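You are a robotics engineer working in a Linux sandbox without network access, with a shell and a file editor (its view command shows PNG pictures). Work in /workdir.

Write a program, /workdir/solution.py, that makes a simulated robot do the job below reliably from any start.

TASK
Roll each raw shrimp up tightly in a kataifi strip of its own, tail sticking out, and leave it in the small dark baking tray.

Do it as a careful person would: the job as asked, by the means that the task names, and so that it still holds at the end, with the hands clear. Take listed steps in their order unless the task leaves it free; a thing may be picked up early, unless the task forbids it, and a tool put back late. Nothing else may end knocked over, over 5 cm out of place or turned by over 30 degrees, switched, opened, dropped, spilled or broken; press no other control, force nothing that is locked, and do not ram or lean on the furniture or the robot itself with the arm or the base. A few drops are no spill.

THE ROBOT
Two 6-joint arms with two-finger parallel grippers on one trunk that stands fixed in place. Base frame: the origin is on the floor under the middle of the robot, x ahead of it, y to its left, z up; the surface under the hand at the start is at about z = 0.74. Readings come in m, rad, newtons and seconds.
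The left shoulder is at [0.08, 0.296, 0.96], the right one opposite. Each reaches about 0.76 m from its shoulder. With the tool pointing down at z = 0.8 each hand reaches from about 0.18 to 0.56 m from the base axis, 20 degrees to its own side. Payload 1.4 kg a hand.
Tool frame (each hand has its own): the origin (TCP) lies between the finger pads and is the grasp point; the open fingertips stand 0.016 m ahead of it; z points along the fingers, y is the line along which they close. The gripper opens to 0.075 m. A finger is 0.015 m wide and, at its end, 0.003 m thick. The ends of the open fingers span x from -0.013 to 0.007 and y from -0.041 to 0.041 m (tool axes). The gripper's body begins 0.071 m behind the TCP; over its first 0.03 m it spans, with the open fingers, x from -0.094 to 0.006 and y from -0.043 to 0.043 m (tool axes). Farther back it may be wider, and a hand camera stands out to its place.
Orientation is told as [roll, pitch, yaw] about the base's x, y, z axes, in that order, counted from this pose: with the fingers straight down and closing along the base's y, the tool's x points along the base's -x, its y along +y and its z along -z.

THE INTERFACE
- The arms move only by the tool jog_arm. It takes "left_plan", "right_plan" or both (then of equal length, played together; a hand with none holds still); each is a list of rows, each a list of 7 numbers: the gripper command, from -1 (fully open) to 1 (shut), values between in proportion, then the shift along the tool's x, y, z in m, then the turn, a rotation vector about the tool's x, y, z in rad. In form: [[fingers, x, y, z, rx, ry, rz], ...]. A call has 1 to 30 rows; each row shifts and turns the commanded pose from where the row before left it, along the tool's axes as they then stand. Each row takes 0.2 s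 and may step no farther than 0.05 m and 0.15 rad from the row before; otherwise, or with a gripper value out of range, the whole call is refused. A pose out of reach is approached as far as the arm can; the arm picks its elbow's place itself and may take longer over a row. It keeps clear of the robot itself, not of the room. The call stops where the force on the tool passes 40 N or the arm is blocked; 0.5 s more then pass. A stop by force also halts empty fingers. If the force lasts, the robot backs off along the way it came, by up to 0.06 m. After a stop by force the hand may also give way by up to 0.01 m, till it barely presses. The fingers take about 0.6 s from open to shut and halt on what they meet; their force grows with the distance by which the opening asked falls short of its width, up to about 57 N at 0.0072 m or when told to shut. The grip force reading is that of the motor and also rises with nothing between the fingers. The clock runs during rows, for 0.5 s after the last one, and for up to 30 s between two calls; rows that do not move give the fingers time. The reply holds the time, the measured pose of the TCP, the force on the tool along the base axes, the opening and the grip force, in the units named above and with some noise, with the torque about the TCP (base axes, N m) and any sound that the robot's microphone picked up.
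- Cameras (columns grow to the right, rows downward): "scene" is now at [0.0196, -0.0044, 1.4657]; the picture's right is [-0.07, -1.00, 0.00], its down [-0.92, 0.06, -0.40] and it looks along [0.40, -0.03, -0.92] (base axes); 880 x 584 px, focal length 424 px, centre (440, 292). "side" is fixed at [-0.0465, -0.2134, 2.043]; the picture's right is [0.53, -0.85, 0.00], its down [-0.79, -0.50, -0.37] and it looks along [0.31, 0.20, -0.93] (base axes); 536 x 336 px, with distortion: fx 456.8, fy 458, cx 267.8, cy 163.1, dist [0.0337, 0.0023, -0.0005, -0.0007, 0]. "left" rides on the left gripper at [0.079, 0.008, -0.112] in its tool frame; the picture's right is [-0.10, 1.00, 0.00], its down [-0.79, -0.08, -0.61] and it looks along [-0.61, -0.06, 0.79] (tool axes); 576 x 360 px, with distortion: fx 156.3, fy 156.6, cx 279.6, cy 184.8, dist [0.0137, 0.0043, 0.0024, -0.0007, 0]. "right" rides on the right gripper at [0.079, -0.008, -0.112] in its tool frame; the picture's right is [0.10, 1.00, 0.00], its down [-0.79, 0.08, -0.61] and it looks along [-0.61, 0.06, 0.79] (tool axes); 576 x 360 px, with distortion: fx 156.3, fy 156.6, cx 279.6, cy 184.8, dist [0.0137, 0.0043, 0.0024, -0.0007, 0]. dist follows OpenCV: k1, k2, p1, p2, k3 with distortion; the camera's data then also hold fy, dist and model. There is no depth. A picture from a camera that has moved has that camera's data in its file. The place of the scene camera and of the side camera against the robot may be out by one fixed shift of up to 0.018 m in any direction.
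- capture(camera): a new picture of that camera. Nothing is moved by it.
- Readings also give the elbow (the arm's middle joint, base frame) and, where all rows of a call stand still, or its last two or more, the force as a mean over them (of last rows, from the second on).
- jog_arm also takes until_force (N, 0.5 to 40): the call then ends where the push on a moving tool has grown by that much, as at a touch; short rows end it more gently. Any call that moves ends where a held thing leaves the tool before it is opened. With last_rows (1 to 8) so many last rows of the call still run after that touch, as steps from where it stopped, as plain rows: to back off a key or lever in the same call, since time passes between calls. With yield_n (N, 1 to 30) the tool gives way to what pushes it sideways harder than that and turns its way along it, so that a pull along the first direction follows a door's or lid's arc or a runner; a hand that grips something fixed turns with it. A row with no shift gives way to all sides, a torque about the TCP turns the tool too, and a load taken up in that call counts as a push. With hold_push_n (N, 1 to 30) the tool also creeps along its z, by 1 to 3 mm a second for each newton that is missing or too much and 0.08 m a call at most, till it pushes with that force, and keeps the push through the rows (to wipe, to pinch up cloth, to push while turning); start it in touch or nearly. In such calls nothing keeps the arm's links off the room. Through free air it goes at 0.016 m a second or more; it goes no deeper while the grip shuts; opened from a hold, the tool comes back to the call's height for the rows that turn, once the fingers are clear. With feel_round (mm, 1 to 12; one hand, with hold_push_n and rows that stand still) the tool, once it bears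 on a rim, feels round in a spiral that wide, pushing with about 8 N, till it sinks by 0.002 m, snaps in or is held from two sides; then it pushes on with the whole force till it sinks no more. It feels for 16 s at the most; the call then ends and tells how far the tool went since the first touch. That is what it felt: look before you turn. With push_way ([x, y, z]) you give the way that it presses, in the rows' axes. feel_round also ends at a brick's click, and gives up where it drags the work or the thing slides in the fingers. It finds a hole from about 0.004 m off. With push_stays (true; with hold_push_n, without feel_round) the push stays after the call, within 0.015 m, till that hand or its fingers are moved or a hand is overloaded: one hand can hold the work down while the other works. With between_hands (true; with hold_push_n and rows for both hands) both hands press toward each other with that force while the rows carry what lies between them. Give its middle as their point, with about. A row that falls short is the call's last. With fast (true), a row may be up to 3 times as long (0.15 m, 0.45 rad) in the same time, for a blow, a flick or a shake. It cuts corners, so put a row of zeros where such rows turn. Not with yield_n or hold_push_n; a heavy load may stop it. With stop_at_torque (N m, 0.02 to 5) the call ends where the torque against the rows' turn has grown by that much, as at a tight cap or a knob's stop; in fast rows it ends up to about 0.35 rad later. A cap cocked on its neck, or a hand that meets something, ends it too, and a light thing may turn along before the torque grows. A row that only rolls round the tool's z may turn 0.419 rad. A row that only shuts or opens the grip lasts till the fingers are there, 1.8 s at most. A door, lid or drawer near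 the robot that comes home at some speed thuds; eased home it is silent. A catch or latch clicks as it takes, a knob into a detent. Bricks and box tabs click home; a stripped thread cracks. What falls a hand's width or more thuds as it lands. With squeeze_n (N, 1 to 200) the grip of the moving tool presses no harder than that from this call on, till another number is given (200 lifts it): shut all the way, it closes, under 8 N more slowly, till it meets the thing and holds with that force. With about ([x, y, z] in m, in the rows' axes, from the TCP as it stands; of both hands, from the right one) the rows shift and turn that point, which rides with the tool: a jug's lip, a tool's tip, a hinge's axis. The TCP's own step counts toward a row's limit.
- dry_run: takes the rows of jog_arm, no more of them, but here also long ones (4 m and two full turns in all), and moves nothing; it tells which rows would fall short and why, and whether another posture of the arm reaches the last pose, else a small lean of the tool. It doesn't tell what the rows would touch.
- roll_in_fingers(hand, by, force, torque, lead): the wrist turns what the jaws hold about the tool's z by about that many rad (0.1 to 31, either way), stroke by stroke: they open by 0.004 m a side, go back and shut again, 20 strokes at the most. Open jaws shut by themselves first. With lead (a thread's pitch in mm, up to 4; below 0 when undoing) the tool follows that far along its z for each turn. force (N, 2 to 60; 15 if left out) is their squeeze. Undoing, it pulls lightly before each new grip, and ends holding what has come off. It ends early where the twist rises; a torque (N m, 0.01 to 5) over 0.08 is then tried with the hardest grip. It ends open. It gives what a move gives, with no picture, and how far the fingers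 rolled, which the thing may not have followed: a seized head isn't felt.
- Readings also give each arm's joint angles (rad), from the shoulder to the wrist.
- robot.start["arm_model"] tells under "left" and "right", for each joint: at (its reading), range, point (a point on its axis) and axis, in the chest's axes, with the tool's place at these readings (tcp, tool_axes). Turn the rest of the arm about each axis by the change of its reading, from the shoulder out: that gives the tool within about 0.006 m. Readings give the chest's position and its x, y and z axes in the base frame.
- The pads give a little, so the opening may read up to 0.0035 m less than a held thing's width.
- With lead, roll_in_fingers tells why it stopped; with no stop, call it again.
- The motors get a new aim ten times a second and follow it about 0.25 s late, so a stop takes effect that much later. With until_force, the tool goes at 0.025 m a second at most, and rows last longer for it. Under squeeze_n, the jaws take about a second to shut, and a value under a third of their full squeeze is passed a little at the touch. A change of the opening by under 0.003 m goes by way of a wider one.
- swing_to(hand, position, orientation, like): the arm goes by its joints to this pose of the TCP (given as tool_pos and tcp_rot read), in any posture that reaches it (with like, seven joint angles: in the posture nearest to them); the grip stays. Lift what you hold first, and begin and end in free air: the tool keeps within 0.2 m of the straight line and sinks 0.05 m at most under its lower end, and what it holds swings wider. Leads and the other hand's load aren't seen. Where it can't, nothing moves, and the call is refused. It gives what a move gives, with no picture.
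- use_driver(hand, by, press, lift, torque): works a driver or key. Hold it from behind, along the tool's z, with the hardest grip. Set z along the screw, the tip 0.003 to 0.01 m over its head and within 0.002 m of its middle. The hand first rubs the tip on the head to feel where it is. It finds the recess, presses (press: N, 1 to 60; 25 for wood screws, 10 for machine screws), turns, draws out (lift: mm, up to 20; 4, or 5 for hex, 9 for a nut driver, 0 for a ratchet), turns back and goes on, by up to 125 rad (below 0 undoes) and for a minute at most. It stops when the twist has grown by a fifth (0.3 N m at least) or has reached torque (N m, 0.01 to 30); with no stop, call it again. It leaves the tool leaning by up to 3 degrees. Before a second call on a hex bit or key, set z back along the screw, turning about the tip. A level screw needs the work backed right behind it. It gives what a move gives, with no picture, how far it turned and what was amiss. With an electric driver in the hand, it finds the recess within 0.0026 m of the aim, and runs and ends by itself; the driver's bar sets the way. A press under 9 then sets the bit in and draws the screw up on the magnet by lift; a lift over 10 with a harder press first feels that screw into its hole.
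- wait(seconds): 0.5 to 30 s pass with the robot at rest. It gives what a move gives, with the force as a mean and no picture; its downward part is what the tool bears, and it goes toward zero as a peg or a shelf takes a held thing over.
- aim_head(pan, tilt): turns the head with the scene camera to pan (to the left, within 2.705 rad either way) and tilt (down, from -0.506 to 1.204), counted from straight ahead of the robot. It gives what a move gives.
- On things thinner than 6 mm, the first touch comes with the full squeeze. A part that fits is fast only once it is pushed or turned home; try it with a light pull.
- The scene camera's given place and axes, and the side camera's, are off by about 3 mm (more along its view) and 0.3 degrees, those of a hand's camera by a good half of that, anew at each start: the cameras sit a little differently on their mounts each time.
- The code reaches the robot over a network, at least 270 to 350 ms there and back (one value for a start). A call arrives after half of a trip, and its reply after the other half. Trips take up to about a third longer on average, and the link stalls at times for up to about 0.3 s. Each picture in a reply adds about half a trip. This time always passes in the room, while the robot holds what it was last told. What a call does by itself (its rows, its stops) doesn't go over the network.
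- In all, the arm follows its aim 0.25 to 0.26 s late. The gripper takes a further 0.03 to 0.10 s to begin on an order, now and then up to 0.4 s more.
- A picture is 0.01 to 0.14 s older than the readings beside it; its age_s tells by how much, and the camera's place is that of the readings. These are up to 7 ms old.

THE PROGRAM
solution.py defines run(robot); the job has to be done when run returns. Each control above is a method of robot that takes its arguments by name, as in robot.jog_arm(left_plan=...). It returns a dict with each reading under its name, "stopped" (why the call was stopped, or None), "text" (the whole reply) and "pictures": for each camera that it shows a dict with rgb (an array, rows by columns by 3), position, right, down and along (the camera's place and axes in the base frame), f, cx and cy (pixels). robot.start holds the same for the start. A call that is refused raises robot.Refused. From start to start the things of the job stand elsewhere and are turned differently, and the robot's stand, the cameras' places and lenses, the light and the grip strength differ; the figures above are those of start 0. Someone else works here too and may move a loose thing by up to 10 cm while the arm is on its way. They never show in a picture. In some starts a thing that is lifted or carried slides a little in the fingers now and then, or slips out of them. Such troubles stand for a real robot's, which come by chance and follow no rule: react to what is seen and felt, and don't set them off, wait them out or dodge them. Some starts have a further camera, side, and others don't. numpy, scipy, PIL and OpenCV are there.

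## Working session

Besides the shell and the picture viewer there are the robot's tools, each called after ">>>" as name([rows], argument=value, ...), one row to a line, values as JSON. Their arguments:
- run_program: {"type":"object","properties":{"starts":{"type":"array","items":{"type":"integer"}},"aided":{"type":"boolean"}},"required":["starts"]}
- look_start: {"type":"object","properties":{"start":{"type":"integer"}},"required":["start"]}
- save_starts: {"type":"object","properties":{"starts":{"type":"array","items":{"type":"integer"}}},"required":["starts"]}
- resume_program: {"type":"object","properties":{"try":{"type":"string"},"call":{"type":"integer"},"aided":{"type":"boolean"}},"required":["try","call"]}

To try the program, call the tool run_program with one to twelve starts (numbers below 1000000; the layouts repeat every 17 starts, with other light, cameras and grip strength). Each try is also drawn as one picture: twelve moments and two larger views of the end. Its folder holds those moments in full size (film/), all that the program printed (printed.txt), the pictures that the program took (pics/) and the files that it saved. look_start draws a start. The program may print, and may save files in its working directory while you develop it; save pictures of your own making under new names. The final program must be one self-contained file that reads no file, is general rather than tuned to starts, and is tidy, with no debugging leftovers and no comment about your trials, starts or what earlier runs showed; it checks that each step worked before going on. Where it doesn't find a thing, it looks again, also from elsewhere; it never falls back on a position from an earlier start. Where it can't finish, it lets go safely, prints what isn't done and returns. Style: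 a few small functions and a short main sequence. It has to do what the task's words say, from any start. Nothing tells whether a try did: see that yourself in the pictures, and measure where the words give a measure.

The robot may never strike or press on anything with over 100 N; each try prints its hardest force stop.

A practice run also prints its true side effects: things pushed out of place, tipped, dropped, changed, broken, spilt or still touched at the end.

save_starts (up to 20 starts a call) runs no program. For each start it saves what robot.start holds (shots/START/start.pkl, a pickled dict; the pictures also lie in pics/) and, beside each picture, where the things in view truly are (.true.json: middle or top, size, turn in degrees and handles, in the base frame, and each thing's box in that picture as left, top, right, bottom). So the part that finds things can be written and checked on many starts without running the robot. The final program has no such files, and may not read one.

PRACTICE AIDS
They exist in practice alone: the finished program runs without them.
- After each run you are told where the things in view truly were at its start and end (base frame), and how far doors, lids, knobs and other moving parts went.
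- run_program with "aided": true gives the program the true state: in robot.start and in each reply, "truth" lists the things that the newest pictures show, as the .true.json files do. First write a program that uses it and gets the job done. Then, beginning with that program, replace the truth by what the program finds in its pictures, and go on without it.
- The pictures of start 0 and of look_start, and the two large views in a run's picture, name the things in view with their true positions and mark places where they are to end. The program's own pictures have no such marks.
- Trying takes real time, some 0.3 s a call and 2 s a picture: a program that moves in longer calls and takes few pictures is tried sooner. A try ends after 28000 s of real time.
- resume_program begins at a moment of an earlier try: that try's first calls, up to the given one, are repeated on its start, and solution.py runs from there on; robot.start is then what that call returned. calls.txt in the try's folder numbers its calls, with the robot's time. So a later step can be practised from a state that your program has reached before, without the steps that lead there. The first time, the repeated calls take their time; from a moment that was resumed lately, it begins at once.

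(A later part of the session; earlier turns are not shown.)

```bash
cd /workdir/dev; wc -l p0_head.py p1_arm.py p2_see.py p3_roll.py dbg.py v3.py; cat v3.py; cat b.sh; cat p0_head.py
```

```text
  208 p0_head.py
  240 p1_arm.py
  168 p2_see.py
  614 p3_roll.py
  101 dbg.py
    1 v3.py
 1332 total
_i=(start_no() or 0); VAR.update(cycles=5,draw=0); note(VAR)
cd /workdir/dev; cat p0_head.py p1_arm.py $(ls p2_*.py 2>/dev/null) p3_roll.py dbg.py $(echo $1 | tr , ' ') > ../solution.py; shift; [ -n "$1" ] && python3 fake.py "$@"
"""Roll each shrimp up in its own kataifi strip and leave the rolls in the baking tray."""
from functools import partial
from itertools import product

import cv2
import numpy as np
from scipy import ndimage
from scipy.spatial.transform import Rotation

rad = np.radians
UP = np.array([0.0, 0.0, 1.0])
DOWN_POSE = np.diag([-1.0, 1.0, -1.0])
TIP = np.array([-0.003, 0.0, 0.016])       # middle of the fingertips in the tool frame
HAND_CORNERS = np.array([[0.082, 0, -0.112], [-0.094, 0, -0.08], [0, 0.04, -0.08], [0, -0.04, -0.08]])   # camera and body
PLATE_EDGE = np.array([0.19, 0.872])       # they keep ahead of this x or above this z
NEAREST_LANE = 0.308                       # least x at which a hand can work in the tray
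OPEN = 0.075
WRIST_LAG = np.array([0, 0, 0, 0.45, 0.45, 0.45])          # in rows, behind the big joints
STICTION = rad([0.08, 0.2, 0.15, 0.5, 0.5, 0.5])
JOINT_MARGIN, LEAST_ELBOW, EASY_ELBOW = rad(3), rad(28), rad(48)
ERROR_SPREAD = np.repeat([0.01, 0.06, 0.012, 0.001, 0.003], 3)   # big joints, wrist, base, camera place, camera turn

COUNTER_Z, BOARD_Z = 0.740, 0.762
BOARD_SIZE = np.array([0.26, 0.30])
STRIP_LENGTH, STRIP_WIDTH, STRIP_THICK = 0.23, 0.038, 0.002
SHRIMP_LENGTH, SHRIMP_RADIUS = 0.095, 0.0105
GRIP_TO_HEAD, GRIP_TO_TAIL = 0.0265, 0.0685                # from the thickest part, which the strip goes round
SHRIMP_TINT = np.array([-0.07, -0.105])    # log red/green and log green/blue, against the counter's
SHADED_TINT = np.array([-0.055, -0.08])    # of a shrimp in the shade of a hand
STRIP_TINT = np.array([0.02, 0.235, 0.45])  # the same, and log brightness
TRAY_SIZE, TRAY_INSIDE = np.array([0.21, 0.17]), np.array([0.204, 0.164])
TRAY_FLOOR_Z, TRAY_RIM_Z, RIM_WIDTH = 0.744, 0.754, 0.005
FLAP = 0.068                               # length of strip before the shrimp
FOLD_RADIUS = 0.0135                       # of a shrimp in its first layer
ROLL_RADIUS = 0.0165                       # of a finished roll
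HEAD_TURNS = ((0.0, 1.05), (0.2, 1.0), (-0.2, 1.1), (0.0, 0.9))
OTHER_VIEWS = ((0, 0, 0.02), (0.02, 0.015, 0.03), (-0.015, -0.02, 0.03), (-0.03, 0, 0))   # shifts of a hand that looks again
GRIP_HEIGHT = 0.006                        # of the fingertips over what a gripped shrimp lies on
CARRY_DEPTH = 0.008                        # of the fingertips past the middle of a carried roll
TAILWARD = 0.005                           # it is held this far off its sleeve's middle, nearer to its balance
LEANS, ANY_LEANS, LOOK_TILT = rad([10, 15, 20, 25, 30, 5, 0]), rad(np.arange(-20, 36, 5)), rad(25)
PINCH_TILT, FOLD_TILT = rad(-5), rad(40)   # of a hand that takes the strip's end off the board, and over the shrimp
FIRST_TILT, LAST_TILT = rad(-18), rad(42)  # between which the hand turns a roll that it holds
SCOOP_TILT = rad(-35)                      # of a hand that takes an end which overhangs the board
CARRY_TILTS = ((-15, -10, -5, 0), (-15, 0, 20, -30), (0, -20, 20, -35))   # degrees, best first: to take, lift and carry a roll
PASSING_TILTS, SETTING_TILTS = (-10, 5, 20), (42, 35, 28)                 # and to set it on the board, or at the tray's wall
EASY_END = 0.43                            # x at which a strip's far end is easily worked on
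WALL_GAP = 0.003                           # left between a roll and the tray's wall
PINCH = 0.0012                             # opening that holds the strip without cutting into it
WIPE_OPENINGS = (0.02, 0.03, 0.03, 0.03, 0.03)
GENTLE = 4                                 # squeeze on food, N


class Stuck(Exception):
    """A step that cannot be done."""


# ---------------------------------------------------------------- geometry

def turn(vector):
    return Rotation.from_rotvec(vector).as_matrix()


def turn_of(matrix):
    return Rotation.from_matrix(matrix).as_rotvec()


def unit(vector):
    return vector / np.linalg.norm(vector, axis=-1, keepdims=True)


def heading(angle):
    return np.array([np.cos(angle), np.sin(angle), 0.0])


def wrapped(angle, period=2 * np.pi):
    return (angle + period / 2) % period - period / 2


def squared_up(matrix):
    u, _, vt = np.linalg.svd(matrix)
    return u @ vt


def pose(point, yaw, tilt=0.0, lean=0.0):
    """Fingertip place and attitude: tilt leans the hand along its closing line, lean toward its camera."""
    return np.array([*point, yaw, tilt, lean], float)


def raised(place, by):
    return place + np.r_[UP * by, 0, 0, 0]


def leaning(places, lean):
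    return [np.r_[place[:5], lean] for place in places]


def attitude(place):
    return Rotation.from_euler("ZXY", [place[3], -place[4], -place[5]]).as_matrix() @ DOWN_POSE


class Frame:
    """A level frame: a point, and a heading along which its first axis runs."""

    def __init__(self, point, yaw):
        self.point, self.yaw = np.array(point, float), float(yaw)
        self.axes = turn(UP * yaw)

    def at(self, along=0.0, across=0.0, up=0.0):
        return self.point + self.axes @ [along, across, up]

    def local(self, points):
        return (points - self.point) @ self.axes


class View:
    """A picture with the place and the lens of its camera."""

    def __init__(self, picture):
        self.rgb = np.asarray(picture["rgb"], np.float32)
        self.position = np.array(picture["position"], float)
        self.axes = squared_up(np.array([picture["right"], picture["down"], picture["along"]], float).T)
        self.lens = np.array([[picture["f"], 0, picture["cx"]], [0, picture.get("fy", picture["f"]), picture["cy"]],
                              [0, 0, 1]], float)
        self.distortion = np.array(picture.get("dist", np.zeros(5)), float)
        self.white = np.zeros(3)

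    def pixels(self, points):
        x, y, z = np.moveaxis((points - self.position) @ self.axes, -1, 0)
        x, y = (np.clip(v / np.maximum(z, 1e-4), -3, 3) for v in (x, y))
        k1, k2, p1, p2, k3 = self.distortion
        r2 = x * x + y * y
        gain = 1 + r2 * (k1 + r2 * (k2 + r2 * k3))
        x, y = x * gain + 2 * p1 * x * y + p2 * (r2 + 2 * x * x), y * gain + p1 * (r2 + 2 * y * y) + 2 * p2 * x * y
        return np.stack([x, y], -1) * self.lens.diagonal()[:2] + self.lens[:2, 2]

    def rays(self, pixels):
        """Directions through these pixels, in the camera's own axes."""
        flat = cv2.undistortPoints(np.float64(pixels).reshape(-1, 1, 2), self.lens, self.distortion)[:, 0]
        return np.c_[flat, np.ones(len(flat))]

    def colours(self, points):
        """Colours seen at a grid of points; black outside the picture."""
        return cv2.remap(self.rgb, self.pixels(points).astype(np.float32), None, cv2.INTER_LINEAR)

    def tints(self, points):
        return tint_of(self.colours(points)) - self.white


def tint_of(rgb):
    """Red against green, green against blue, and brightness, as logarithms."""
    return np.log(rgb + 4) @ np.float32([[1, 0, 0], [-1, 1, 1], [0, -1, 0]])


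def grid(frame, along, across, cell):
    """Points of a level grid in this frame, between the given bounds."""
    a, b = np.meshgrid(np.arange(*along, cell), np.arange(*across, cell), indexing="ij")
    return frame.point + a[..., None] * frame.axes[:, 0] + b[..., None] * frame.axes[:, 1]


def board_corners(board, margin=0.0):
    return np.array([board.at(*(BOARD_SIZE / 2 + margin) * signs) for signs in ((-1, -1), (1, -1), (1, 1), (-1, 1))])


def board_edges(view, board, reach):
    """Where the wood ends within so many pixels of the board's sides: their numbers, and rays in the camera's axes."""
    wood = view.colours(grid(board, (-0.1, 0.1), (-0.12, 0.12), 0.005)).reshape(-1, 3)
    ratio = np.exp(0.45 * np.percentile(tint_of(wood[wood[:, 0] >= min(40, wood[:, 0].max())])[:, 0], 60))
    picture = cv2.GaussianBlur(view.rgb, (0, 0), 0.7)
    picture = picture[..., 0] - ratio * picture[..., 1]
    corners, steps, sides, pixels = board_corners(board), np.arange(-reach - 5, reach + 5.1, 0.5), [], [np.zeros((0, 2))]
    for side, (start, end) in enumerate(zip(corners, np.roll(corners, -1, 0))):
        if np.cross(end - start, view.position - start)[2] < -0.001:
            continue                       # seen from outside, the board's flank blurs its edge
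        line = view.pixels(start + np.linspace(0.04, 0.96, 60)[:, None] * (end - start))
        outward = unit(np.gradient(line, axis=0) + 1e-9) @ [[0, 1], [-1, 0]]
        spots = line[:, None] + steps[:, None] * outward[:, None]
        red = ndimage.map_coordinates(picture, spots[..., ::-1].transpose(2, 0, 1), order=1, cval=np.nan)
        spans = np.lib.stride_tricks.sliding_window_view(red, 21, axis=1)
        inner, outer = spans[..., 2:8].mean(2), spans[..., 13:].mean(2)
        beyond = np.fmax.accumulate(outer[:, ::-1], axis=1)[:, ::-1]
        drop = np.nan_to_num(inner - np.clip(outer + beyond, 0, None) + (spans[..., 9] - spans[..., 11]) / 2)
        for row, best in enumerate(drop.argmax(1)):
            high, low = inner[row, best], outer[row, best]
            if drop[row, best] > 8 and high > 8 and low < 0.25 * high and beyond[row, best] < 0.5 * high:
                past = np.clip((spans[row, best, 5:16] - low) / (high - low), 0, 1).sum() - 5.5
                sides.append(side)
                pixels.append(spots[row, best + 10][None] + 0.5 * past * outward[row])
    return np.array(sides, int), unit(view.rays(np.vstack(pixels))) if sides else np.zeros((0, 3))


def edge_misses(position, axes, sides, rays, board):
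    """The angles by which these rays of a camera pass their sides of the board."""
    corners = board_corners(board) - position
    return np.sum(rays @ axes.T * unit(np.cross(np.roll(corners, -1, 0), corners))[sides], axis=1)


def robust_fit(misses, values, spread, scales):
    """The values that make most misses small; spread tells how far from zero each is expected."""
    for scale in scales:
        now = misses(values)
        slopes = np.array([misses(values + 1e-6 * e) - now for e in np.eye(len(values))]).T / 1e-6
        weights = 1 / (1 + (now / scale) ** 2) ** 2 / 0.025 ** 2
        values = values - np.linalg.solve(slopes.T @ (slopes * weights[:, None]) + np.diag(spread ** -2.0),
                                          slopes.T @ (weights * now) + values / spread ** 2)
    return values
```

```bash
cd /workdir/dev; cat p1_arm.py
```

```text
# ---------------------------------------------------------------- the arms

class Arm:
    """One arm, steered by where its fingertips truly are."""

    def __init__(self, robot, name):
        self.robot, self.name = robot, name
        self.side = 1 if name == "left" else -1
        model, chest = robot.start["arm_model"][name], np.array(robot.start["chest position"])
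        self.used = np.linalg.norm(model["axis"], axis=1) > 0.5
        self.zero, ranges, self.axes = (np.array(model[k])[self.used] for k in ("at", "range", "axis"))
        self.limits = np.array([ranges[:, 0] + JOINT_MARGIN, ranges[:, 1] - JOINT_MARGIN])
        self.limits[0, 2] = LEAST_ELBOW
        self.pivots = np.array(model["point"])[self.used] + chest
        self.tool = np.array(model["tcp"]) + chest, squared_up(np.array(model["tool_axes"]).T)
        self.lever = self.forward(np.array([0, 0.4, 1.5, 1.24, 1.57, 0]))[2][:3, 3:]
        self.error = np.zeros(15)          # true minus read, in the order of ERROR_SPREAD
        self.sightings = []                # joint angles, with the board's outline as seen from there
        self.sag = np.zeros(6)             # commanded minus reached joint angles
        self.opening = OPEN
        self.white = np.zeros(3)
        self.read(robot.start)
        self.restart()
        view, (point, axes) = View(robot.start["pictures"][name]), self.aim
        self.mount = axes.T @ (view.position - point), axes.T @ view.axes

    def read(self, reply):
        self.reply, self.width = reply, reply[self.name + "_width"]
        axes = Rotation.from_euler("xyz", reply[self.name + "_tcp_rot"]).as_matrix() @ DOWN_POSE
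        self.joints = self.inverse(reply[self.name + "_tool_pos"], axes, np.array(reply[self.name + "_joint angles"])[self.used])[0]

    def restart(self):
        """Go on from the measured pose, which a stop makes the commanded one."""
        self.aim = self.forward(self.joints)[:2]
        self.goal, self.going = self.joints, np.zeros(6)
        self.place = self.true_place(self.joints)

    def forward(self, joints):
        """TCP, tool axes and Jacobian at these joint angles."""
        axes, shift, hinges, pivots = np.eye(3), np.zeros(3), [], []
        for axis, pivot, step in zip(self.axes, self.pivots, turn(unit(self.axes) * (joints - self.zero)[:, None])):
            hinges.append(axes @ axis)
            pivots.append(axes @ pivot + shift)
            axes = axes @ step
            shift = pivots[-1] - axes @ pivot
        point = axes @ self.tool[0] + shift
        return point, axes @ self.tool[1], np.c_[np.cross(hinges, point - pivots), hinges].T

    def inverse(self, point, axes, joints, low=-np.inf, high=np.inf):
        """Joint angles within these bounds for a TCP pose, and by how much they miss it. The attitude gives way first."""
        weight = np.repeat([1.0, 0.05], 3)
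        for _ in range(30):
            here, turned, jacobian = self.forward(joints)
            miss = weight * np.r_[point - here, turn_of(axes @ turned.T)]
            jacobian = jacobian * weight[:, None]
            jacobian = jacobian * np.where(miss @ jacobian > 0, joints < high, joints > low)
            step = np.linalg.solve(jacobian.T @ jacobian + 1e-6 * np.eye(6), miss @ jacobian)
            if (longest := np.abs(step).max()) < 1e-4:
                break
            joints = np.clip(joints + step * min(1.0, 0.3 / longest), low, high)
        return joints, np.linalg.norm(miss)

    def solve(self, place, seed=None):
        """Joint readings that bring the fingertips to this pose, and by how much they miss it."""
        if seed is None:
            swing = -self.side * np.arctan2(*(place[:3] - self.pivots[0])[1::-1])
            seed = np.array([swing, 0.6, 1.5, 0.9, 1.5, wrapped(self.side * place[3] + swing)])
        axes, offset = attitude(place), self.error[:6]
        joints, miss = self.inverse(place[:3] - axes @ TIP - self.base_shift(self.error), axes,
                                    np.clip(seed, *self.limits) + offset, *(self.limits + offset))
        return joints - offset, miss

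    def ease(self, *places):
        """The least bend of the elbow in these poses, as far as more helps; 0 if one is out of reach or too near the trunk."""
        bend = EASY_ELBOW
        for place in places:
            joints, miss = self.solve(place)
            point, axes, _ = self.forward(joints)
            if miss > 5e-4 or np.any(np.all((point + HAND_CORNERS @ axes.T)[:, ::2] < PLATE_EDGE, axis=1)):
                return 0.0
            bend = min(bend, joints[2])
        return bend

    def reaches(self, *places):
        return self.ease(*places) > 0

    def least_lean(self, *places, leans=LEANS):
        """The first lean with which all these poses are reached with ease, or else best; None if there is none."""
        lean = max(leans, key=lambda lean: self.ease(*leaning(places, lean)))
        return lean if self.reaches(*leaning(places, lean)) else None

    def base_shift(self, error):
        """Wrist errors turn the hand but hardly shift the fingertips while they point down; this makes up for it."""
        return error[6:9] - self.lever @ error[3:6]

    def true_tool(self, joints, error):
        point, axes, _ = self.forward(joints + error[:6])
        return point + self.base_shift(error), axes

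    def true_camera(self, joints, error):
        point, axes = self.true_tool(joints, error)
        return point + axes @ (self.mount[0] + error[9:12]), axes @ turn(error[12:]) @ self.mount[1]

    def true_place(self, joints):
        point, axes = self.true_tool(joints, self.error)
        yaw, tilt, lean = Rotation.from_matrix(axes @ DOWN_POSE).as_euler("ZXY")
        expected = self.side * (joints[5] - joints[0])
        return pose(point + axes @ TIP, expected + wrapped(yaw - expected), -tilt, -lean)

    def rows(self, goals, widths):
        """Rows that lead each joint by its lag and friction, so that the fingertips keep to the path."""
        goals = np.vstack([goals[:1], goals, goals[-1:], goals[-1:]])
        speeds = (goals[2:] - goals[:-2]) / 2
        goals = (goals[2:] + 4 * goals[1:-1] + goals[:-2]) / 6
        rows = []
        for goal, speed, width in zip(goals, speeds, widths + widths[-1:]):
            self.going = np.clip(self.going + speed / STICTION, -1, 1)
            point, axes, _ = self.forward(goal + WRIST_LAG * speed + STICTION * self.going + self.sag)
            shift, swing = self.aim[1].T @ (point - self.aim[0]), turn_of(self.aim[1].T @ axes)
            parts = int(max(np.linalg.norm(shift) / 0.049, np.linalg.norm(swing) / 0.148)) + 1
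            for part in range(parts):
                piece = turn(swing * part / parts).T @ shift / parts
                rows.append([float(1 - 2 * width / OPEN), *map(float, piece), *map(float, swing / parts)])
            self.aim = point, axes
        return rows

    def play(self, rows, **options):
        self.read(self.robot.jog_arm(**{self.name + "_plan": rows}, **options))
        if self.reply["stopped"] or "short" in self.reply["text"]:
            note("STOP", self.name, (self.reply["stopped"] or "")[:90], [l[60:190] for l in self.reply["text"].split("\n") if "short" in l]) #DBG
            self.restart()
            return False
        return True

    def follow(self, goals, widths, free, thin=False):
        """Play these joint goals and openings, one for each row. True if nothing stopped the arm.

        A thin thing shifts in the fingers without being lost, so a stop for that reason does not end the move."""
        self.opening, place, first = widths[-1], self.place, 0
        while first < len(goals) - 1:
            count, before = 28, (self.aim, self.going)
            while len(rows := self.rows(goals[first:first + count + 1], widths[first:first + count + 1])) > 30:
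                count, (self.aim, self.going) = count - 1, before
            if not self.play(rows):
                if not (thin and "left the tool" in (self.reply["stopped"] or "")):
                    return False
                count = 1 + np.abs(goals[first:first + count] - self.joints).sum(1).argmin()
            first += count
        self.goal, self.place = goals[-1], place
        if free:
            self.sag = np.clip(self.sag + 0.25 * np.clip(self.goal - self.joints, -0.02, 0.02), -0.05, 0.05)
        return True

    def move(self, *places, opening=None, step=0.02, swing=0.07, free=False, thin=False):
        """Move along straight legs through these poses; an opening of 0 keeps the grip shut."""
        goals, widths = [self.goal], [self.opening]
        openings, steps = (np.broadcast_to(v, len(places)) for v in (self.opening if opening is None else opening, step))
        for place, width, step in zip(places, openings, steps):
            leg, before = place - self.place, widths[-1]
            leg[3] = wrapped(leg[3])
            count = int(np.ceil(max(np.linalg.norm(leg[:3]) / step, np.linalg.norm(leg[3:]) / swing, 1e-9)))
            for share in np.arange(1, count + 1) / count:
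                goals.append(self.solve(self.place + share * leg, goals[-1])[0])
                widths.append(before + share * (width - before) if before else width)
            self.place = place
        return self.follow(np.array(goals), widths, free, thin)

    def travel(self, place, opening=None, step=0.04, thin=False):
        """Go to a pose through free air, by the joints."""
        goal = self.solve(place)[0]
        count = int(max(np.abs(goal - self.goal).max() / 0.11, np.linalg.norm((place - self.place)[:3]) / step)) + 2
        self.place = place
        return self.follow(np.linspace(self.goal, goal, count + 1),
                           [self.opening if opening is None else opening] * (count + 1), True, thin)

    def feel(self, place):
        """Lower the fingers in small steps onto the surface expected at this pose. Returns the surface's height."""
        place = raised(place, self.corner(place) + 0.009)
        self.move(place, free=True)
        idle = self.reply[self.name + "_wrist_force"][2]
        for depth in np.arange(0.002, 0.03, 0.002):
            if not self.move(raised(place, -depth)) or self.reply[self.name + "_wrist_force"][2] > idle + 7:
                break
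        return self.true_place(self.joints)[2] - self.corner(place)

    def corner(self, place):
        """How far the lowest corner of a finger lies under the middle of the fingertips."""
        return self.opening / 2 * abs(np.sin(place[4])) + 0.0075 * abs(np.sin(place[5]))

    def grip(self, opening, force=200):
        """Set the opening; 0 shuts with this force. Returns the width reached."""
        self.opening = opening
        self.play([[1 - 2 * opening / OPEN] + [0.0] * 6] * 2, squeeze_n=force)
        return self.width

    def holds(self):
        return self.opening == 0 and self.width > 0.015

    def look(self):
        """A new view from the hand's camera, put at the place where that camera truly is."""
        before = 0
        for _ in range(4):                 # a picture is older than its readings, so it counts once the next one is alike
            view = View(self.robot.capture(camera=self.name)["pictures"][self.name])
            shades = np.log(cv2.resize(view.rgb[..., 1], None, fx=1 / 6, fy=1 / 6, interpolation=cv2.INTER_AREA) + 20)
            if np.std(shades - before) < 0.04:
                break
            before = shades
        axes = view.axes @ self.mount[1].T
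        self.joints = self.inverse(view.position - axes @ self.mount[0], axes, self.joints)[0]
        view.position, view.axes = self.true_camera(self.joints, self.error)
        view.white = self.white
        return view

    def seek(self, find, *hints):
        """What find makes of the hand's view, or None. The hand rises and shifts for further looks if need be."""
        home, found = self.place, find(self.look(), *hints)
        for shift in OTHER_VIEWS:
            if not found and self.reaches(place := home + np.r_[shift, 0, 0, 0]):
                self.move(place, free=True)
                found = find(self.look(), *hints)
        return found

    def learn_from(self, view, board):
        """Refit the arm's errors to all its views of the board. Returns how many edge points of this view fit."""
        self.sightings.append((self.joints, view))
        for reach in (35, 15, 8, 4) if len(self.sightings) < 4 else (10, 4):
            edges = []
            for joints, seen in self.sightings:
                seen.position, seen.axes = self.true_camera(joints, self.error)
                edges.append((joints, board_edges(seen, board, reach)))

            def misses(error):
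                return np.concatenate([edge_misses(*self.true_camera(j, error), *found, board) for j, found in edges])

            self.error = robust_fit(misses, self.error, ERROR_SPREAD, np.geomspace(reach / 150, reach / 600, 4))
        self.place = self.true_place(self.goal)
        view.position, view.axes = self.true_camera(self.joints, self.error)
        return np.sum(np.abs(edge_misses(view.position, view.axes, *edges[-1][1], board)) < 0.012)
```

```bash
cd /workdir/dev; sed -n 1,420p p3_roll.py
```

```text
# ---------------------------------------------------------------- getting ready

class Lane(Frame):
    """A line on the board or in the tray along which a roll runs."""

    def sense(self, arm):
        """Which way round this arm's hand closes along the lane."""
        return 1 if np.sin(self.yaw + arm.side * np.pi / 4) > 0 else -1

    def hand(self, arm, along=0.0, up=0.0, tilt=0.0, depth=0.0, across=0.0, lean=LEANS[0]):
        """Pose of a hand that closes along the lane, tilted forward, with its fingertips depth past the point."""
        sense = self.sense(arm)
        point = self.at(along - depth * np.sin(tilt), across, up - depth * np.cos(tilt))
        return pose(point, wrapped(self.yaw - sense * np.pi / 2), sense * tilt, lean)

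    def back_finger(self, arm, along, up, tilt, opening, lean=LEANS[0]):
        """The same, told by the tip of the finger that trails."""
        return self.hand(arm, along + opening / 2 * np.cos(tilt), up - opening / 2 * np.sin(tilt), tilt, lean=lean)


class Bench:
    """Both arms, the head camera, and the board as it was last seen."""

    def __init__(self, robot):
        self.robot, self.board = robot, None
        self.left, self.right = Arm(robot, "left"), Arm(robot, "right")

    def park(self, *arms):
        """Lift these hands and put them aside, out of the head camera's view of the work."""
        for arm in arms:
            beside = arm.side * self.board.point[1] + 0.34 if self.board else 0
            aside = pose([0.31, arm.side * max(0.30, beside), 0.98], 0)
            if arm.place[2] < BOARD_Z + 0.05:
                arm.move(raised(arm.place, 0.04), free=True)
            if not np.allclose(arm.place, aside, atol=0.02):
                arm.travel(aside)

    def other(self, arm):
        return self.right if arm is self.left else self.left

    def easiest(self, poses, what, leans=LEANS):
        """The arm and the lean that suit these poses best; they are a function of the arm."""
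        def ease(choice):
            return choice[1].ease(*leaning(poses(choice[1]), choice[0]))

        lean, arm = max(product(leans, (self.left, self.right)), key=ease)
        if not ease((lean, arm)):
            raise Stuck(what + " is out of reach")
        return arm, lean

    def survey(self, find, trouble):
        """What find makes of a picture of the whole counter; the head turns for further looks if need be."""
        self.park(self.right, self.left)
        for pan, tilt in HEAD_TURNS:
            self.robot.aim_head(pan=pan, tilt=tilt)
            view = View(self.robot.capture(camera="scene")["pictures"]["scene"])
            board = find_board(view)
            self.board = board or self.board
            if found := board and find(view, board):
                return found
        raise Stuck(trouble)


def need(found, trouble):
    if found is None:
        raise Stuck(trouble)
    return found


def calibrate(arm, board, strips):
    """Learn the arm's errors from close views of the board's outline and a touch on it. False if too little fits."""
    arm.error[:], arm.sightings, fitting = 0, [], 0
    for up, tilt, least in ((0.11, 0, 0), (0.05, 20, 15), (0.05, -35, 0), (0.04, 0, 0)):
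        for lean in rad(np.arange(least, 40, 5)):
            point = board.at(0, arm.side * (0.135 - 0.076 * np.cos(lean) - 0.128 * np.sin(lean)))
            point[0] = max(board.point[0] - 0.115, np.clip(board.point[0], 0.30, 0.36)) - 0.1 * np.sin(rad(min(tilt, 0)))
            place = Lane(point, board.yaw).hand(arm, 0, up, rad(tilt), lean=lean)
            if arm.reaches(place):
                arm.travel(place, 0.02)
                fitting += arm.learn_from(arm.look(), board)
                break
    arm.white = strip_white(arm.sightings[0][1], strips)
    spot = Lane(board.at(np.clip(0.37 - board.point[0], -0.09, 0.04)), board.yaw).hand(arm)
    spot[5] = need(arm.least_lean(spot), "the board is out of reach")
    arm.move(raised(spot, 0.04), free=True)
    too_high = arm.feel(spot) - BOARD_Z
    arm.error[8] -= too_high
    arm.place[2] -= too_high
    note('cal', arm.name, fitting, np.degrees(arm.error[:6]).round(1), (arm.error[6:9] * 1000).round(1), 'high %.1f' % (1000 * too_high), arm.white.round(2)) #DBG
    return fitting > 200 and abs(too_high) < 0.012


def get_ready(bench):
    """Calibrate both arms on the board. Returns True."""
    def both_strips(view, board):
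        return strips if len(strips := find_strips(view, board)) == 2 else None

    strips = bench.survey(both_strips, "the two strips are not to be seen")
    for _ in range(3):
        board, good = bench.board, True
        for arm in (bench.left, bench.right):
            good &= calibrate(arm, board, strips)
            bench.park(arm)
        strips = bench.survey(both_strips, "the two strips are not to be seen")
        if good and np.abs(board_corners(board) - board_corners(bench.board)).max() < 0.006:
            break
    else:
        raise Stuck("the hands' cameras do not agree with the board")
    return True


# ---------------------------------------------------------------- taking a strip by its end

def scoop_end(arm, lane, edge, lean):
    """Pinch the end that overhangs the board from below, this far along it."""
    opening = 0.02 / np.sin(-SCOOP_TILT)
    finger = partial(lane.back_finger, arm, tilt=SCOOP_TILT, lean=lean)
    arm.move(finger(-0.007, 0.01, opening=opening), opening=opening, free=True)
    arm.move(*[finger(along, up, opening=opening) for along, up in ((-0.007, -0.008), (edge, -0.008), (edge, 0.005))], step=0.004)
    widths = np.linspace(opening, PINCH, 8)
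    arm.move(*[finger(edge, 0.005 + 0.1 * (opening - width), opening=width) for width in widths], opening=widths)


def pinch_end(arm, lane, press, lean):
    """Pinch up the end that lies flat on the board."""
    opening = 0.022
    finger = partial(lane.back_finger, arm, tilt=PINCH_TILT, lean=lean)
    arm.move(finger(-0.008, 0.02, opening=opening), opening=opening, free=True)
    floor = arm.feel(finger(-0.008, 0.0, opening=opening)) - lane.point[2] - press
    note('pinch floor %.1f' % (1000 * floor)) #DBG
    widths = np.linspace(opening, PINCH, 7)
    arm.move(*[finger(0.014 - width, floor + 0.0075 * np.sin(lean), opening=width) for width in widths], opening=widths)


def overhang_of(board, lane):
    return box_outline(BOARD_SIZE, *board.local(lane.point)[:2])


def take_end(arm, board, lane, attempt, lean):
    """Look closely at the strip's end and pinch it. Returns its lane, or None if the fingers are empty."""
    scoop = overhang_of(board, lane) > 0
    arm.travel(lane.hand(arm, 0.01, 0.05, SCOOP_TILT if scoop else PINCH_TILT, lean=lean), OPEN)
    lane = need(arm.seek(find_end, lane), "the strip's end is not to be seen")
    if scoop:
        lane.held = min(overhang_of(board, lane) - 0.005, V('edge', 0.007) + 0.002 * attempt)
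        scoop_end(arm, lane, lane.held, lean)
    else:
        lane.held = 0.011
        pinch_end(arm, lane, 0.0007 * attempt, lean)
    if arm.width > PINCH + 0.0003:
        return lane
    arm.move(raised(arm.place, 0.03), opening=0.02)


def draw_near(bench, near, by):
    """Take the strip by its near end and draw it so far toward the robot."""
    arm, lean = bench.easiest(lambda arm: [near.hand(arm, 0, 0, SCOOP_TILT)], "the strip's near end", np.sort(LEANS)[1:])
    for attempt in range(4):
        if end := take_end(arm, bench.board, near, attempt, lean):
            goals = [end.hand(arm, 0.025 - by, 0.06, tilt, lean=lean) for tilt in (SCOOP_TILT, rad(-20), 0)]
            goal = max(goals, key=arm.ease)
            note('draw', arm.name, 'by %.0f W%.1f' % (1000 * by, 1000 * arm.width), np.degrees(goal[3:]).round()) #DBG
            arm.move(end.hand(arm, 0.01, 0.035, SCOOP_TILT, lean=lean), goal, step=0.01, thin=True)
            arm.grip(0.03)
            arm.move(raised(goal, 0.05), free=True)
            return
    raise Stuck("the strip's near end cannot be taken")


def ready_strip(bench):
    """The lane from the far end of the rightmost strip, which is first drawn near if that end lies too far off."""
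    strip = bench.survey(find_strips, "no strip is to be seen")[0]
    yaw = wrapped(strip.yaw, np.pi)
    near, far = (Lane(strip.point - way * STRIP_LENGTH / 2 * heading(yaw), yaw + (way < 0) * np.pi) for way in (1, -1))
    by = min(far.point[0] - EASY_END, bench.board.local(far.point)[0] + BOARD_SIZE[0] / 2 - FLAP - 0.032)
    if by < 0.03 or not any(arm.reaches(near.hand(arm, 0, 0, SCOOP_TILT, lean=rad(5))) for arm in (bench.left, bench.right)):
        return far
    if not V('draw', 1): return near #DBG
    draw_near(bench, near, by)
    lane = bench.survey(lambda view, _: find_end(view, Lane(far.at(by / 2), far.yaw), by / 2 + 0.03), "the strip's end is not to be seen")
    note('drawn', (far.local(lane.point)[:2] * 1000).round()) #DBG
    return lane


# ---------------------------------------------------------------- laying a shrimp on its strip

def on_board(point):
    return point[2] > BOARD_Z - 0.005


def grasp_pose(arm, shrimp, leans):
    """The most upright pose across this shrimp that the arm reaches, or None."""
    choices = [(flip, tilt, lean) for flip in (0, np.pi) for tilt in rad(np.arange(-40, 41, 10)) for lean in leans]
    for flip, tilt, lean in sorted(choices, key=lambda choice: 1.5 * abs(choice[1]) + abs(choice[2] - LEANS[0])):
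        place = pose(shrimp.point, wrapped(shrimp.yaw + flip), tilt, lean)
        if arm.reaches(place, raised(place, 0.07)):
            return place


def pick_shrimp(arm, shrimp, leans, swing, opening):
    """Look closely at the shrimp and lift it. Returns the hand's lean and the shrimp's heading against it, or None."""
    for _ in range(4):
        if (place := grasp_pose(arm, shrimp, leans)) is None:
            return None
        arm.travel(raised(place, 0.06), OPEN)
        expected, shrimp = shrimp, find_shrimp(arm.look(), shrimp, swing)
        if shrimp is None:
            return None
        if np.linalg.norm(expected.local(shrimp.point)[:2]) < 0.015 and np.cos(shrimp.yaw - expected.yaw) > 0.9:
            break
    if (place := grasp_pose(arm, shrimp, leans)) is None:
        return None
    arm.move(raised(place, 0.035), opening=opening, free=True)
    if on_board(place):
        place[2] = BOARD_Z + STRIP_THICK / 2
        arm.move(raised(place, arm.corner(place) + 0.015), free=True)
    else:
        place[2] = arm.feel(place)
    note('pick', arm.name, np.degrees(place[3:]).round(), 'floor %.1f' % (1000 * (place[2] - shrimp.point[2])), end=' ') #DBG
    if place[2] < shrimp.point[2] + 0.013:
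        arm.move(raised(place, max(GRIP_HEIGHT, arm.corner(place) + 0.002)), step=0.005)
        arm.grip(0, GENTLE)
        note('z%.1f w%.1f' % (1000 * (arm.true_place(arm.joints)[2] - place[2]), 1000 * arm.width), end=' ') #DBG
    arm.move(raised(place, 0.07), step=0.015)
    note('w%.1f' % (1000 * arm.width)) #DBG
    by_the_tail = arm.width < 0.0185
    return (place[5], shrimp.yaw - place[3] + np.pi * by_the_tail) if arm.holds() else None


def put_shrimp(arm, place):
    """Let the held shrimp go just over the surface under this pose. False if it was lost on the way."""
    place = raised(place, GRIP_HEIGHT + 0.0035)
    arm.travel(raised(place, 0.045))
    if not arm.holds():
        return False
    arm.move(raised(place, 0.012), free=True)
    arm.move(place, step=0.004)
    tell_put(arm, place) #DBG
    let_go(arm, raised(place, 0.025), raised(place, 0.05), opening=OPEN)
    tell_put(arm, place, '\n') #DBG
    return True


def let_go(arm, *places, opening):
    """Open a little, draw the fingers off what they held, then open wide on the way to the last pose."""
    narrow = arm.width + 0.008
    arm.grip(narrow)
    arm.move(*places, opening=[narrow, opening], step=[0.008, 0.02], swing=0.14, free=True)


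def spare_spot(arm, layer, board, lean):
    """A pose on the board in which one arm can leave a shrimp for the other, or for another grip."""
    places = [pose(board.at(along, across), board.yaw, 0, lean) for across in (0.0, 0.115) for along in (-0.06, -0.03, 0.0, 0.03)]
    place = max(places, key=lambda place: min(arm.ease(place), max(map(layer.ease, leaning([place], LEANS[0]) + leaning([place], LEANS[2])))))
    return need(place if arm.reaches(place) else None, "no spot on the board is within reach")


def well_laid(lane, shrimp):
    along, across, _ = lane.local(shrimp.point)
    return abs(along - V('flap', FLAP)) < 0.005 and abs(across) < 0.007 and abs(np.cos(shrimp.yaw - lane.yaw)) < 0.14


def lay_shrimp(bench, lane, shrimp=None):
    """Lay a shrimp across the strip, a flap's length from its end. Returns the lane and the shrimp as they then lie."""
    def across_strip(arm, lean=LEANS[0]):
        return [lane.hand(arm, V('flap', FLAP), STRIP_THICK + up, lean=lean) for up in (0, 0.06)]

    missed = []
    for attempt in range(12):
        layer, swing = bench.easiest(across_strip, "the strip")[0], 45 if shrimp else 90
        if shrimp is None:
            shrimps = bench.survey(find_bare_shrimps, "no shrimp is to be seen")
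            shrimp = max(shrimps, key=lambda one: one[0] + 0.15 * on_board(one[1].point)
                         - 0.06 * sum(np.linalg.norm(one[1].point - spot) < 0.03 for spot in missed))[1]
        arm = layer if on_board(shrimp.point) else bench.left
        direct = [lean for lean in ANY_LEANS[ANY_LEANS < rad(26)] if arm.ease(*across_strip(arm, lean)) > rad(35)]
        leans = ANY_LEANS if grasp_pose(arm, shrimp, direct) is None else direct
        bench.park(bench.other(arm))
        missed.append(shrimp.point)
        grip, shrimp = pick_shrimp(arm, shrimp, leans, swing, (0.038, 0.032)[attempt % 2]), None
        if grip is None:
            continue
        lean, twist = grip
        place = across_strip(arm, lean)[0] if lean in direct else spare_spot(arm, layer, bench.board, lean)
        if arm.place[0] > place[0]:        # come back first, clear of what stands behind the board
            arm.move(np.r_[place[0], arm.place[1:]], step=0.03, free=True)
        if not put_shrimp(arm, place):
            continue
        view = arm.look()
        shrimp = find_shrimp(view, Frame(place[:3], place[3] + twist), 45)
        if lean in direct:
            lane = find_end(view, lane) or lane
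            tell(arm, lane, 'laid %s' % (shrimp and (lane.local(shrimp.point)[:2] * 1000).round())) #DBG
            if shrimp and well_laid(lane, shrimp):
                return lane, shrimp
    raise Stuck("the shrimp will not lie across its strip")


# ---------------------------------------------------------------- folding the flap over it

def flap_path(arm, lane, held, along, last=FOLD_TILT, lean=0.0, slant=0.0):
    """Poses that carry the pinched end up over the shrimp, which lies this far along the strip, and at this slant.

    They end before the strip would be creased outward at the fingertips."""
    radius, path = SHRIMP_RADIUS + STRIP_THICK / 2, []
    angles = np.linspace(rad(25), np.clip(rad(105) + last, rad(120), rad(135)), 11)
    for angle, tilt in zip(angles, np.r_[PINCH_TILT, np.linspace(PINCH_TILT, last, 10)]):
        free = along - held - radius * angle - V('taut', 0.002)
        ahead = along - radius * np.sin(angle) - free * np.cos(angle)
        path.append(lane.hand(arm, ahead, radius * (1 - np.cos(angle)) + free * np.sin(angle) + 0.003,
                              tilt, 0, slant * (ahead - held), lean))
    return path


def wipe_path(arm, roll, last=FOLD_TILT, lean=0.0):
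    """Poses in which the trailing finger strokes the flap down the shrimp's front, with the openings WIPE_OPENINGS."""
    path = ((0.014, 0.032), (0.017, 0.021), (0.0175, 0.011), (0.024, 0.018), (0.024, 0.04))
    return [roll.back_finger(arm, *point, tilt, opening, lean)
            for point, tilt, opening in zip(path, np.minimum(last, rad([25, 10, 10, 10, 10])), WIPE_OPENINGS)]


def fold_flap(bench, lane, shrimp):
    """Fold the strip's end over the shrimp. Returns a lane that starts under the shrimp, or None if that has moved."""
    first = SCOOP_TILT if overhang_of(bench.board, lane) > 0 else PINCH_TILT

    def poses(arm, last=FOLD_TILT):
        return [lane.hand(arm, 0, 0, first), *flap_path(arm, lane, 0.01, FLAP, last)[::-3], *wipe_path(arm, Lane(lane.at(FLAP), lane.yaw), last)[:3]]

    last = next((last for last in rad([40, 30, 20, 10, 0]) if first == PINCH_TILT or any(arm.ease(*leaning(poses(arm, last), lean)) > rad(42) for arm in (bench.left, bench.right) for lean in rad([5, 10]))), 0) #DBG
    arm, lean = bench.easiest(partial(poses, last=last), "the strip's end", np.sort(LEANS)[1:])
    bench.park(bench.other(arm))
    along, slant = lane.local(shrimp.point)[0], wrapped(shrimp.yaw - lane.yaw - np.pi / 2, np.pi)
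    for attempt in range(5):
        arm.travel(lane.hand(arm, 0.01, 0.05, first, lean=lean), OPEN)
        seen = arm.seek(find_shrimp, shrimp, 30)
        note('again', seen and (shrimp.local(seen.point)[:2] * 1000).round(), seen and np.degrees(wrapped(seen.yaw - shrimp.yaw)).round()) #DBG
        if seen is None or np.linalg.norm(shrimp.local(seen.point)[:2]) > 0.02 or np.cos(seen.yaw - shrimp.yaw) < 0.97:
            return None
        if (taken := take_end(arm, bench.board, lane, attempt, lean)) is None:
            continue
        lane, held = taken, taken.held + (first < PINCH_TILT) * V('slack', 0.003)
        tell(arm, lane, 'held %s %d %d over0 W%.1f' % (arm.name, round(np.degrees(first)), round(np.degrees(lean)), 1000 * arm.width)) #DBG
        arm.move(*flap_path(arm, lane, held, along, last, lean, slant), step=0.008, swing=0.1, thin=True)
        tell(arm, lane, 'wrapped %d W%.1f' % (round(np.degrees(last)), 1000 * arm.width)) #DBG
        arm.grip(0.012)
        roll = Lane(lane.at(along), lane.yaw + slant)
        arm.move(*wipe_path(arm, roll, last, lean), opening=WIPE_OPENINGS, step=0.005, swing=0.1)
        arm.move(roll.hand(arm, 0, 0.06, lean=lean), opening=OPEN, swing=0.12, free=True)
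        tell(arm, lane, 'folded') #DBG
        side_view(arm, roll, 'fold') #DBG
        seen = arm.seek(find_roll, roll, FOLD_RADIUS)
        if seen and roll.local(seen.point)[0] > -0.025:
            return seen
    raise Stuck("the strip's end cannot be folded over the shrimp")


# ---------------------------------------------------------------- carrying and winding

def pinch_sleeve(hand, arm, tilt):
    """Push the slack out of the fold from behind, then close on the shrimp in it. Returns the roll's radius, or None."""
    def finger(along, up, opening):
        return hand(along + opening / 2 * np.cos(tilt), up - opening / 2 * np.sin(tilt), tilt)

    low = max(FOLD_RADIUS - V('depth', CARRY_DEPTH) + FOLD_RADIUS * np.sin(tilt), 0.003)
    arm.move(finger(-0.024, 0.045, 0.056), opening=0.056, free=True)
    arm.move(finger(-0.024, low + 0.006, 0.056), finger(-0.022, low, 0.056), finger(-0.011, low, 0.048), finger(-0.011, low, 0.033),
             opening=[0.056, 0.056, 0.048, 0.033], step=[0.008, 0.003, 0.003, 0.003])
    return arm.width / 2 + 0.001 if arm.grip(0, GENTLE) > 0.02 else None


def carry_legs(arm, roll, goal, tilts, lean, aside=0.0):
    """Poses that take a roll, lift it till its loose end hangs, bring it over the goal, and lay that end out."""
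    start, end = partial(roll.hand, arm, lean=lean), partial(goal.hand, arm, lean=lean)
    loose = STRIP_LENGTH - FLAP
    return ([start(-0.03, 0, tilts[0]), start(-0.03, 0.06, tilts[0]), start(0.02, 0.05, tilts[0])],
            [start(0.03, loose + 0.025, tilts[1])],
            [end(loose + 0.03, loose + 0.04, tilts[2], across=aside)],
            [end(0.055, 0.045, tilts[3], across=aside / 4), end(0.014, 0.025, tilts[3]), end(0, 0.013, tilts[3])])


def plan_carry(arm, roll, goal, last_tilts):
    """The tilts for the four legs and the lean with which the arm best carries this roll, or None."""
    for least, lean in product(rad([42, 1]), LEANS):
        tilts = []
        for leg, choices in enumerate((*CARRY_TILTS, last_tilts)):
            easy = (tilt for tilt in rad(choices) if arm.ease(*carry_legs(arm, roll, goal, [tilt] * 4, lean)[leg]) > least)
            tilts.append(next(easy, None))
            if tilts[-1] is None:
                break
        else:
            return tilts, lean


def carry_roll(arm, roll, goal, tail_side, last_tilts):
    """Take the folded shrimp by its sleeve and set it down at the start of the goal lane, with its loose end laid out."""
    goal = Lane(goal.at(across=tail_side * TAILWARD), goal.yaw)
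    tilts, lean = need(plan_carry(arm, roll, goal, last_tilts), "the roll cannot be carried within reach")
    behind = roll.hand(arm, -0.03, 0, tilts[0], lean=lean)
    arm.travel(raised(behind, 0.06), 0.004)
    roll.point[2] = arm.feel(behind)
    note('carry', arm.name, np.degrees([*tilts, lean]).round(), 'floor %.1f' % (1000 * (roll.point[2] - BOARD_Z))) #DBG
    arm.move(raised(behind, 0.045))
    for _ in range(4):
        arm.move(roll.hand(arm, 0, 0.06, tilts[0], lean=lean), opening=OPEN, free=True)
        roll = need(arm.seek(find_roll, roll, FOLD_RADIUS), "the folded shrimp is not to be seen")
        roll.point = roll.at(across=tail_side * TAILWARD)
        taking, lifting, hanging, laying = carry_legs(arm, roll, goal, tilts, lean, tail_side * V('aside', 0.01))
        radius = pinch_sleeve(partial(roll.hand, arm, lean=lean), arm, tilts[0])
        tell(arm, roll, 'pinched') #DBG
        if radius and arm.move(taking[-1], *lifting) and arm.holds():
            break
        arm.grip(0.04)
    else:
        raise Stuck("the folded shrimp cannot be lifted")
    arm.travel(*hanging)
    arm.move(*laying[:2], free=True, step=[0.014, 0.01])
    tell(arm, goal, 'over') #DBG
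    if not arm.holds():
```

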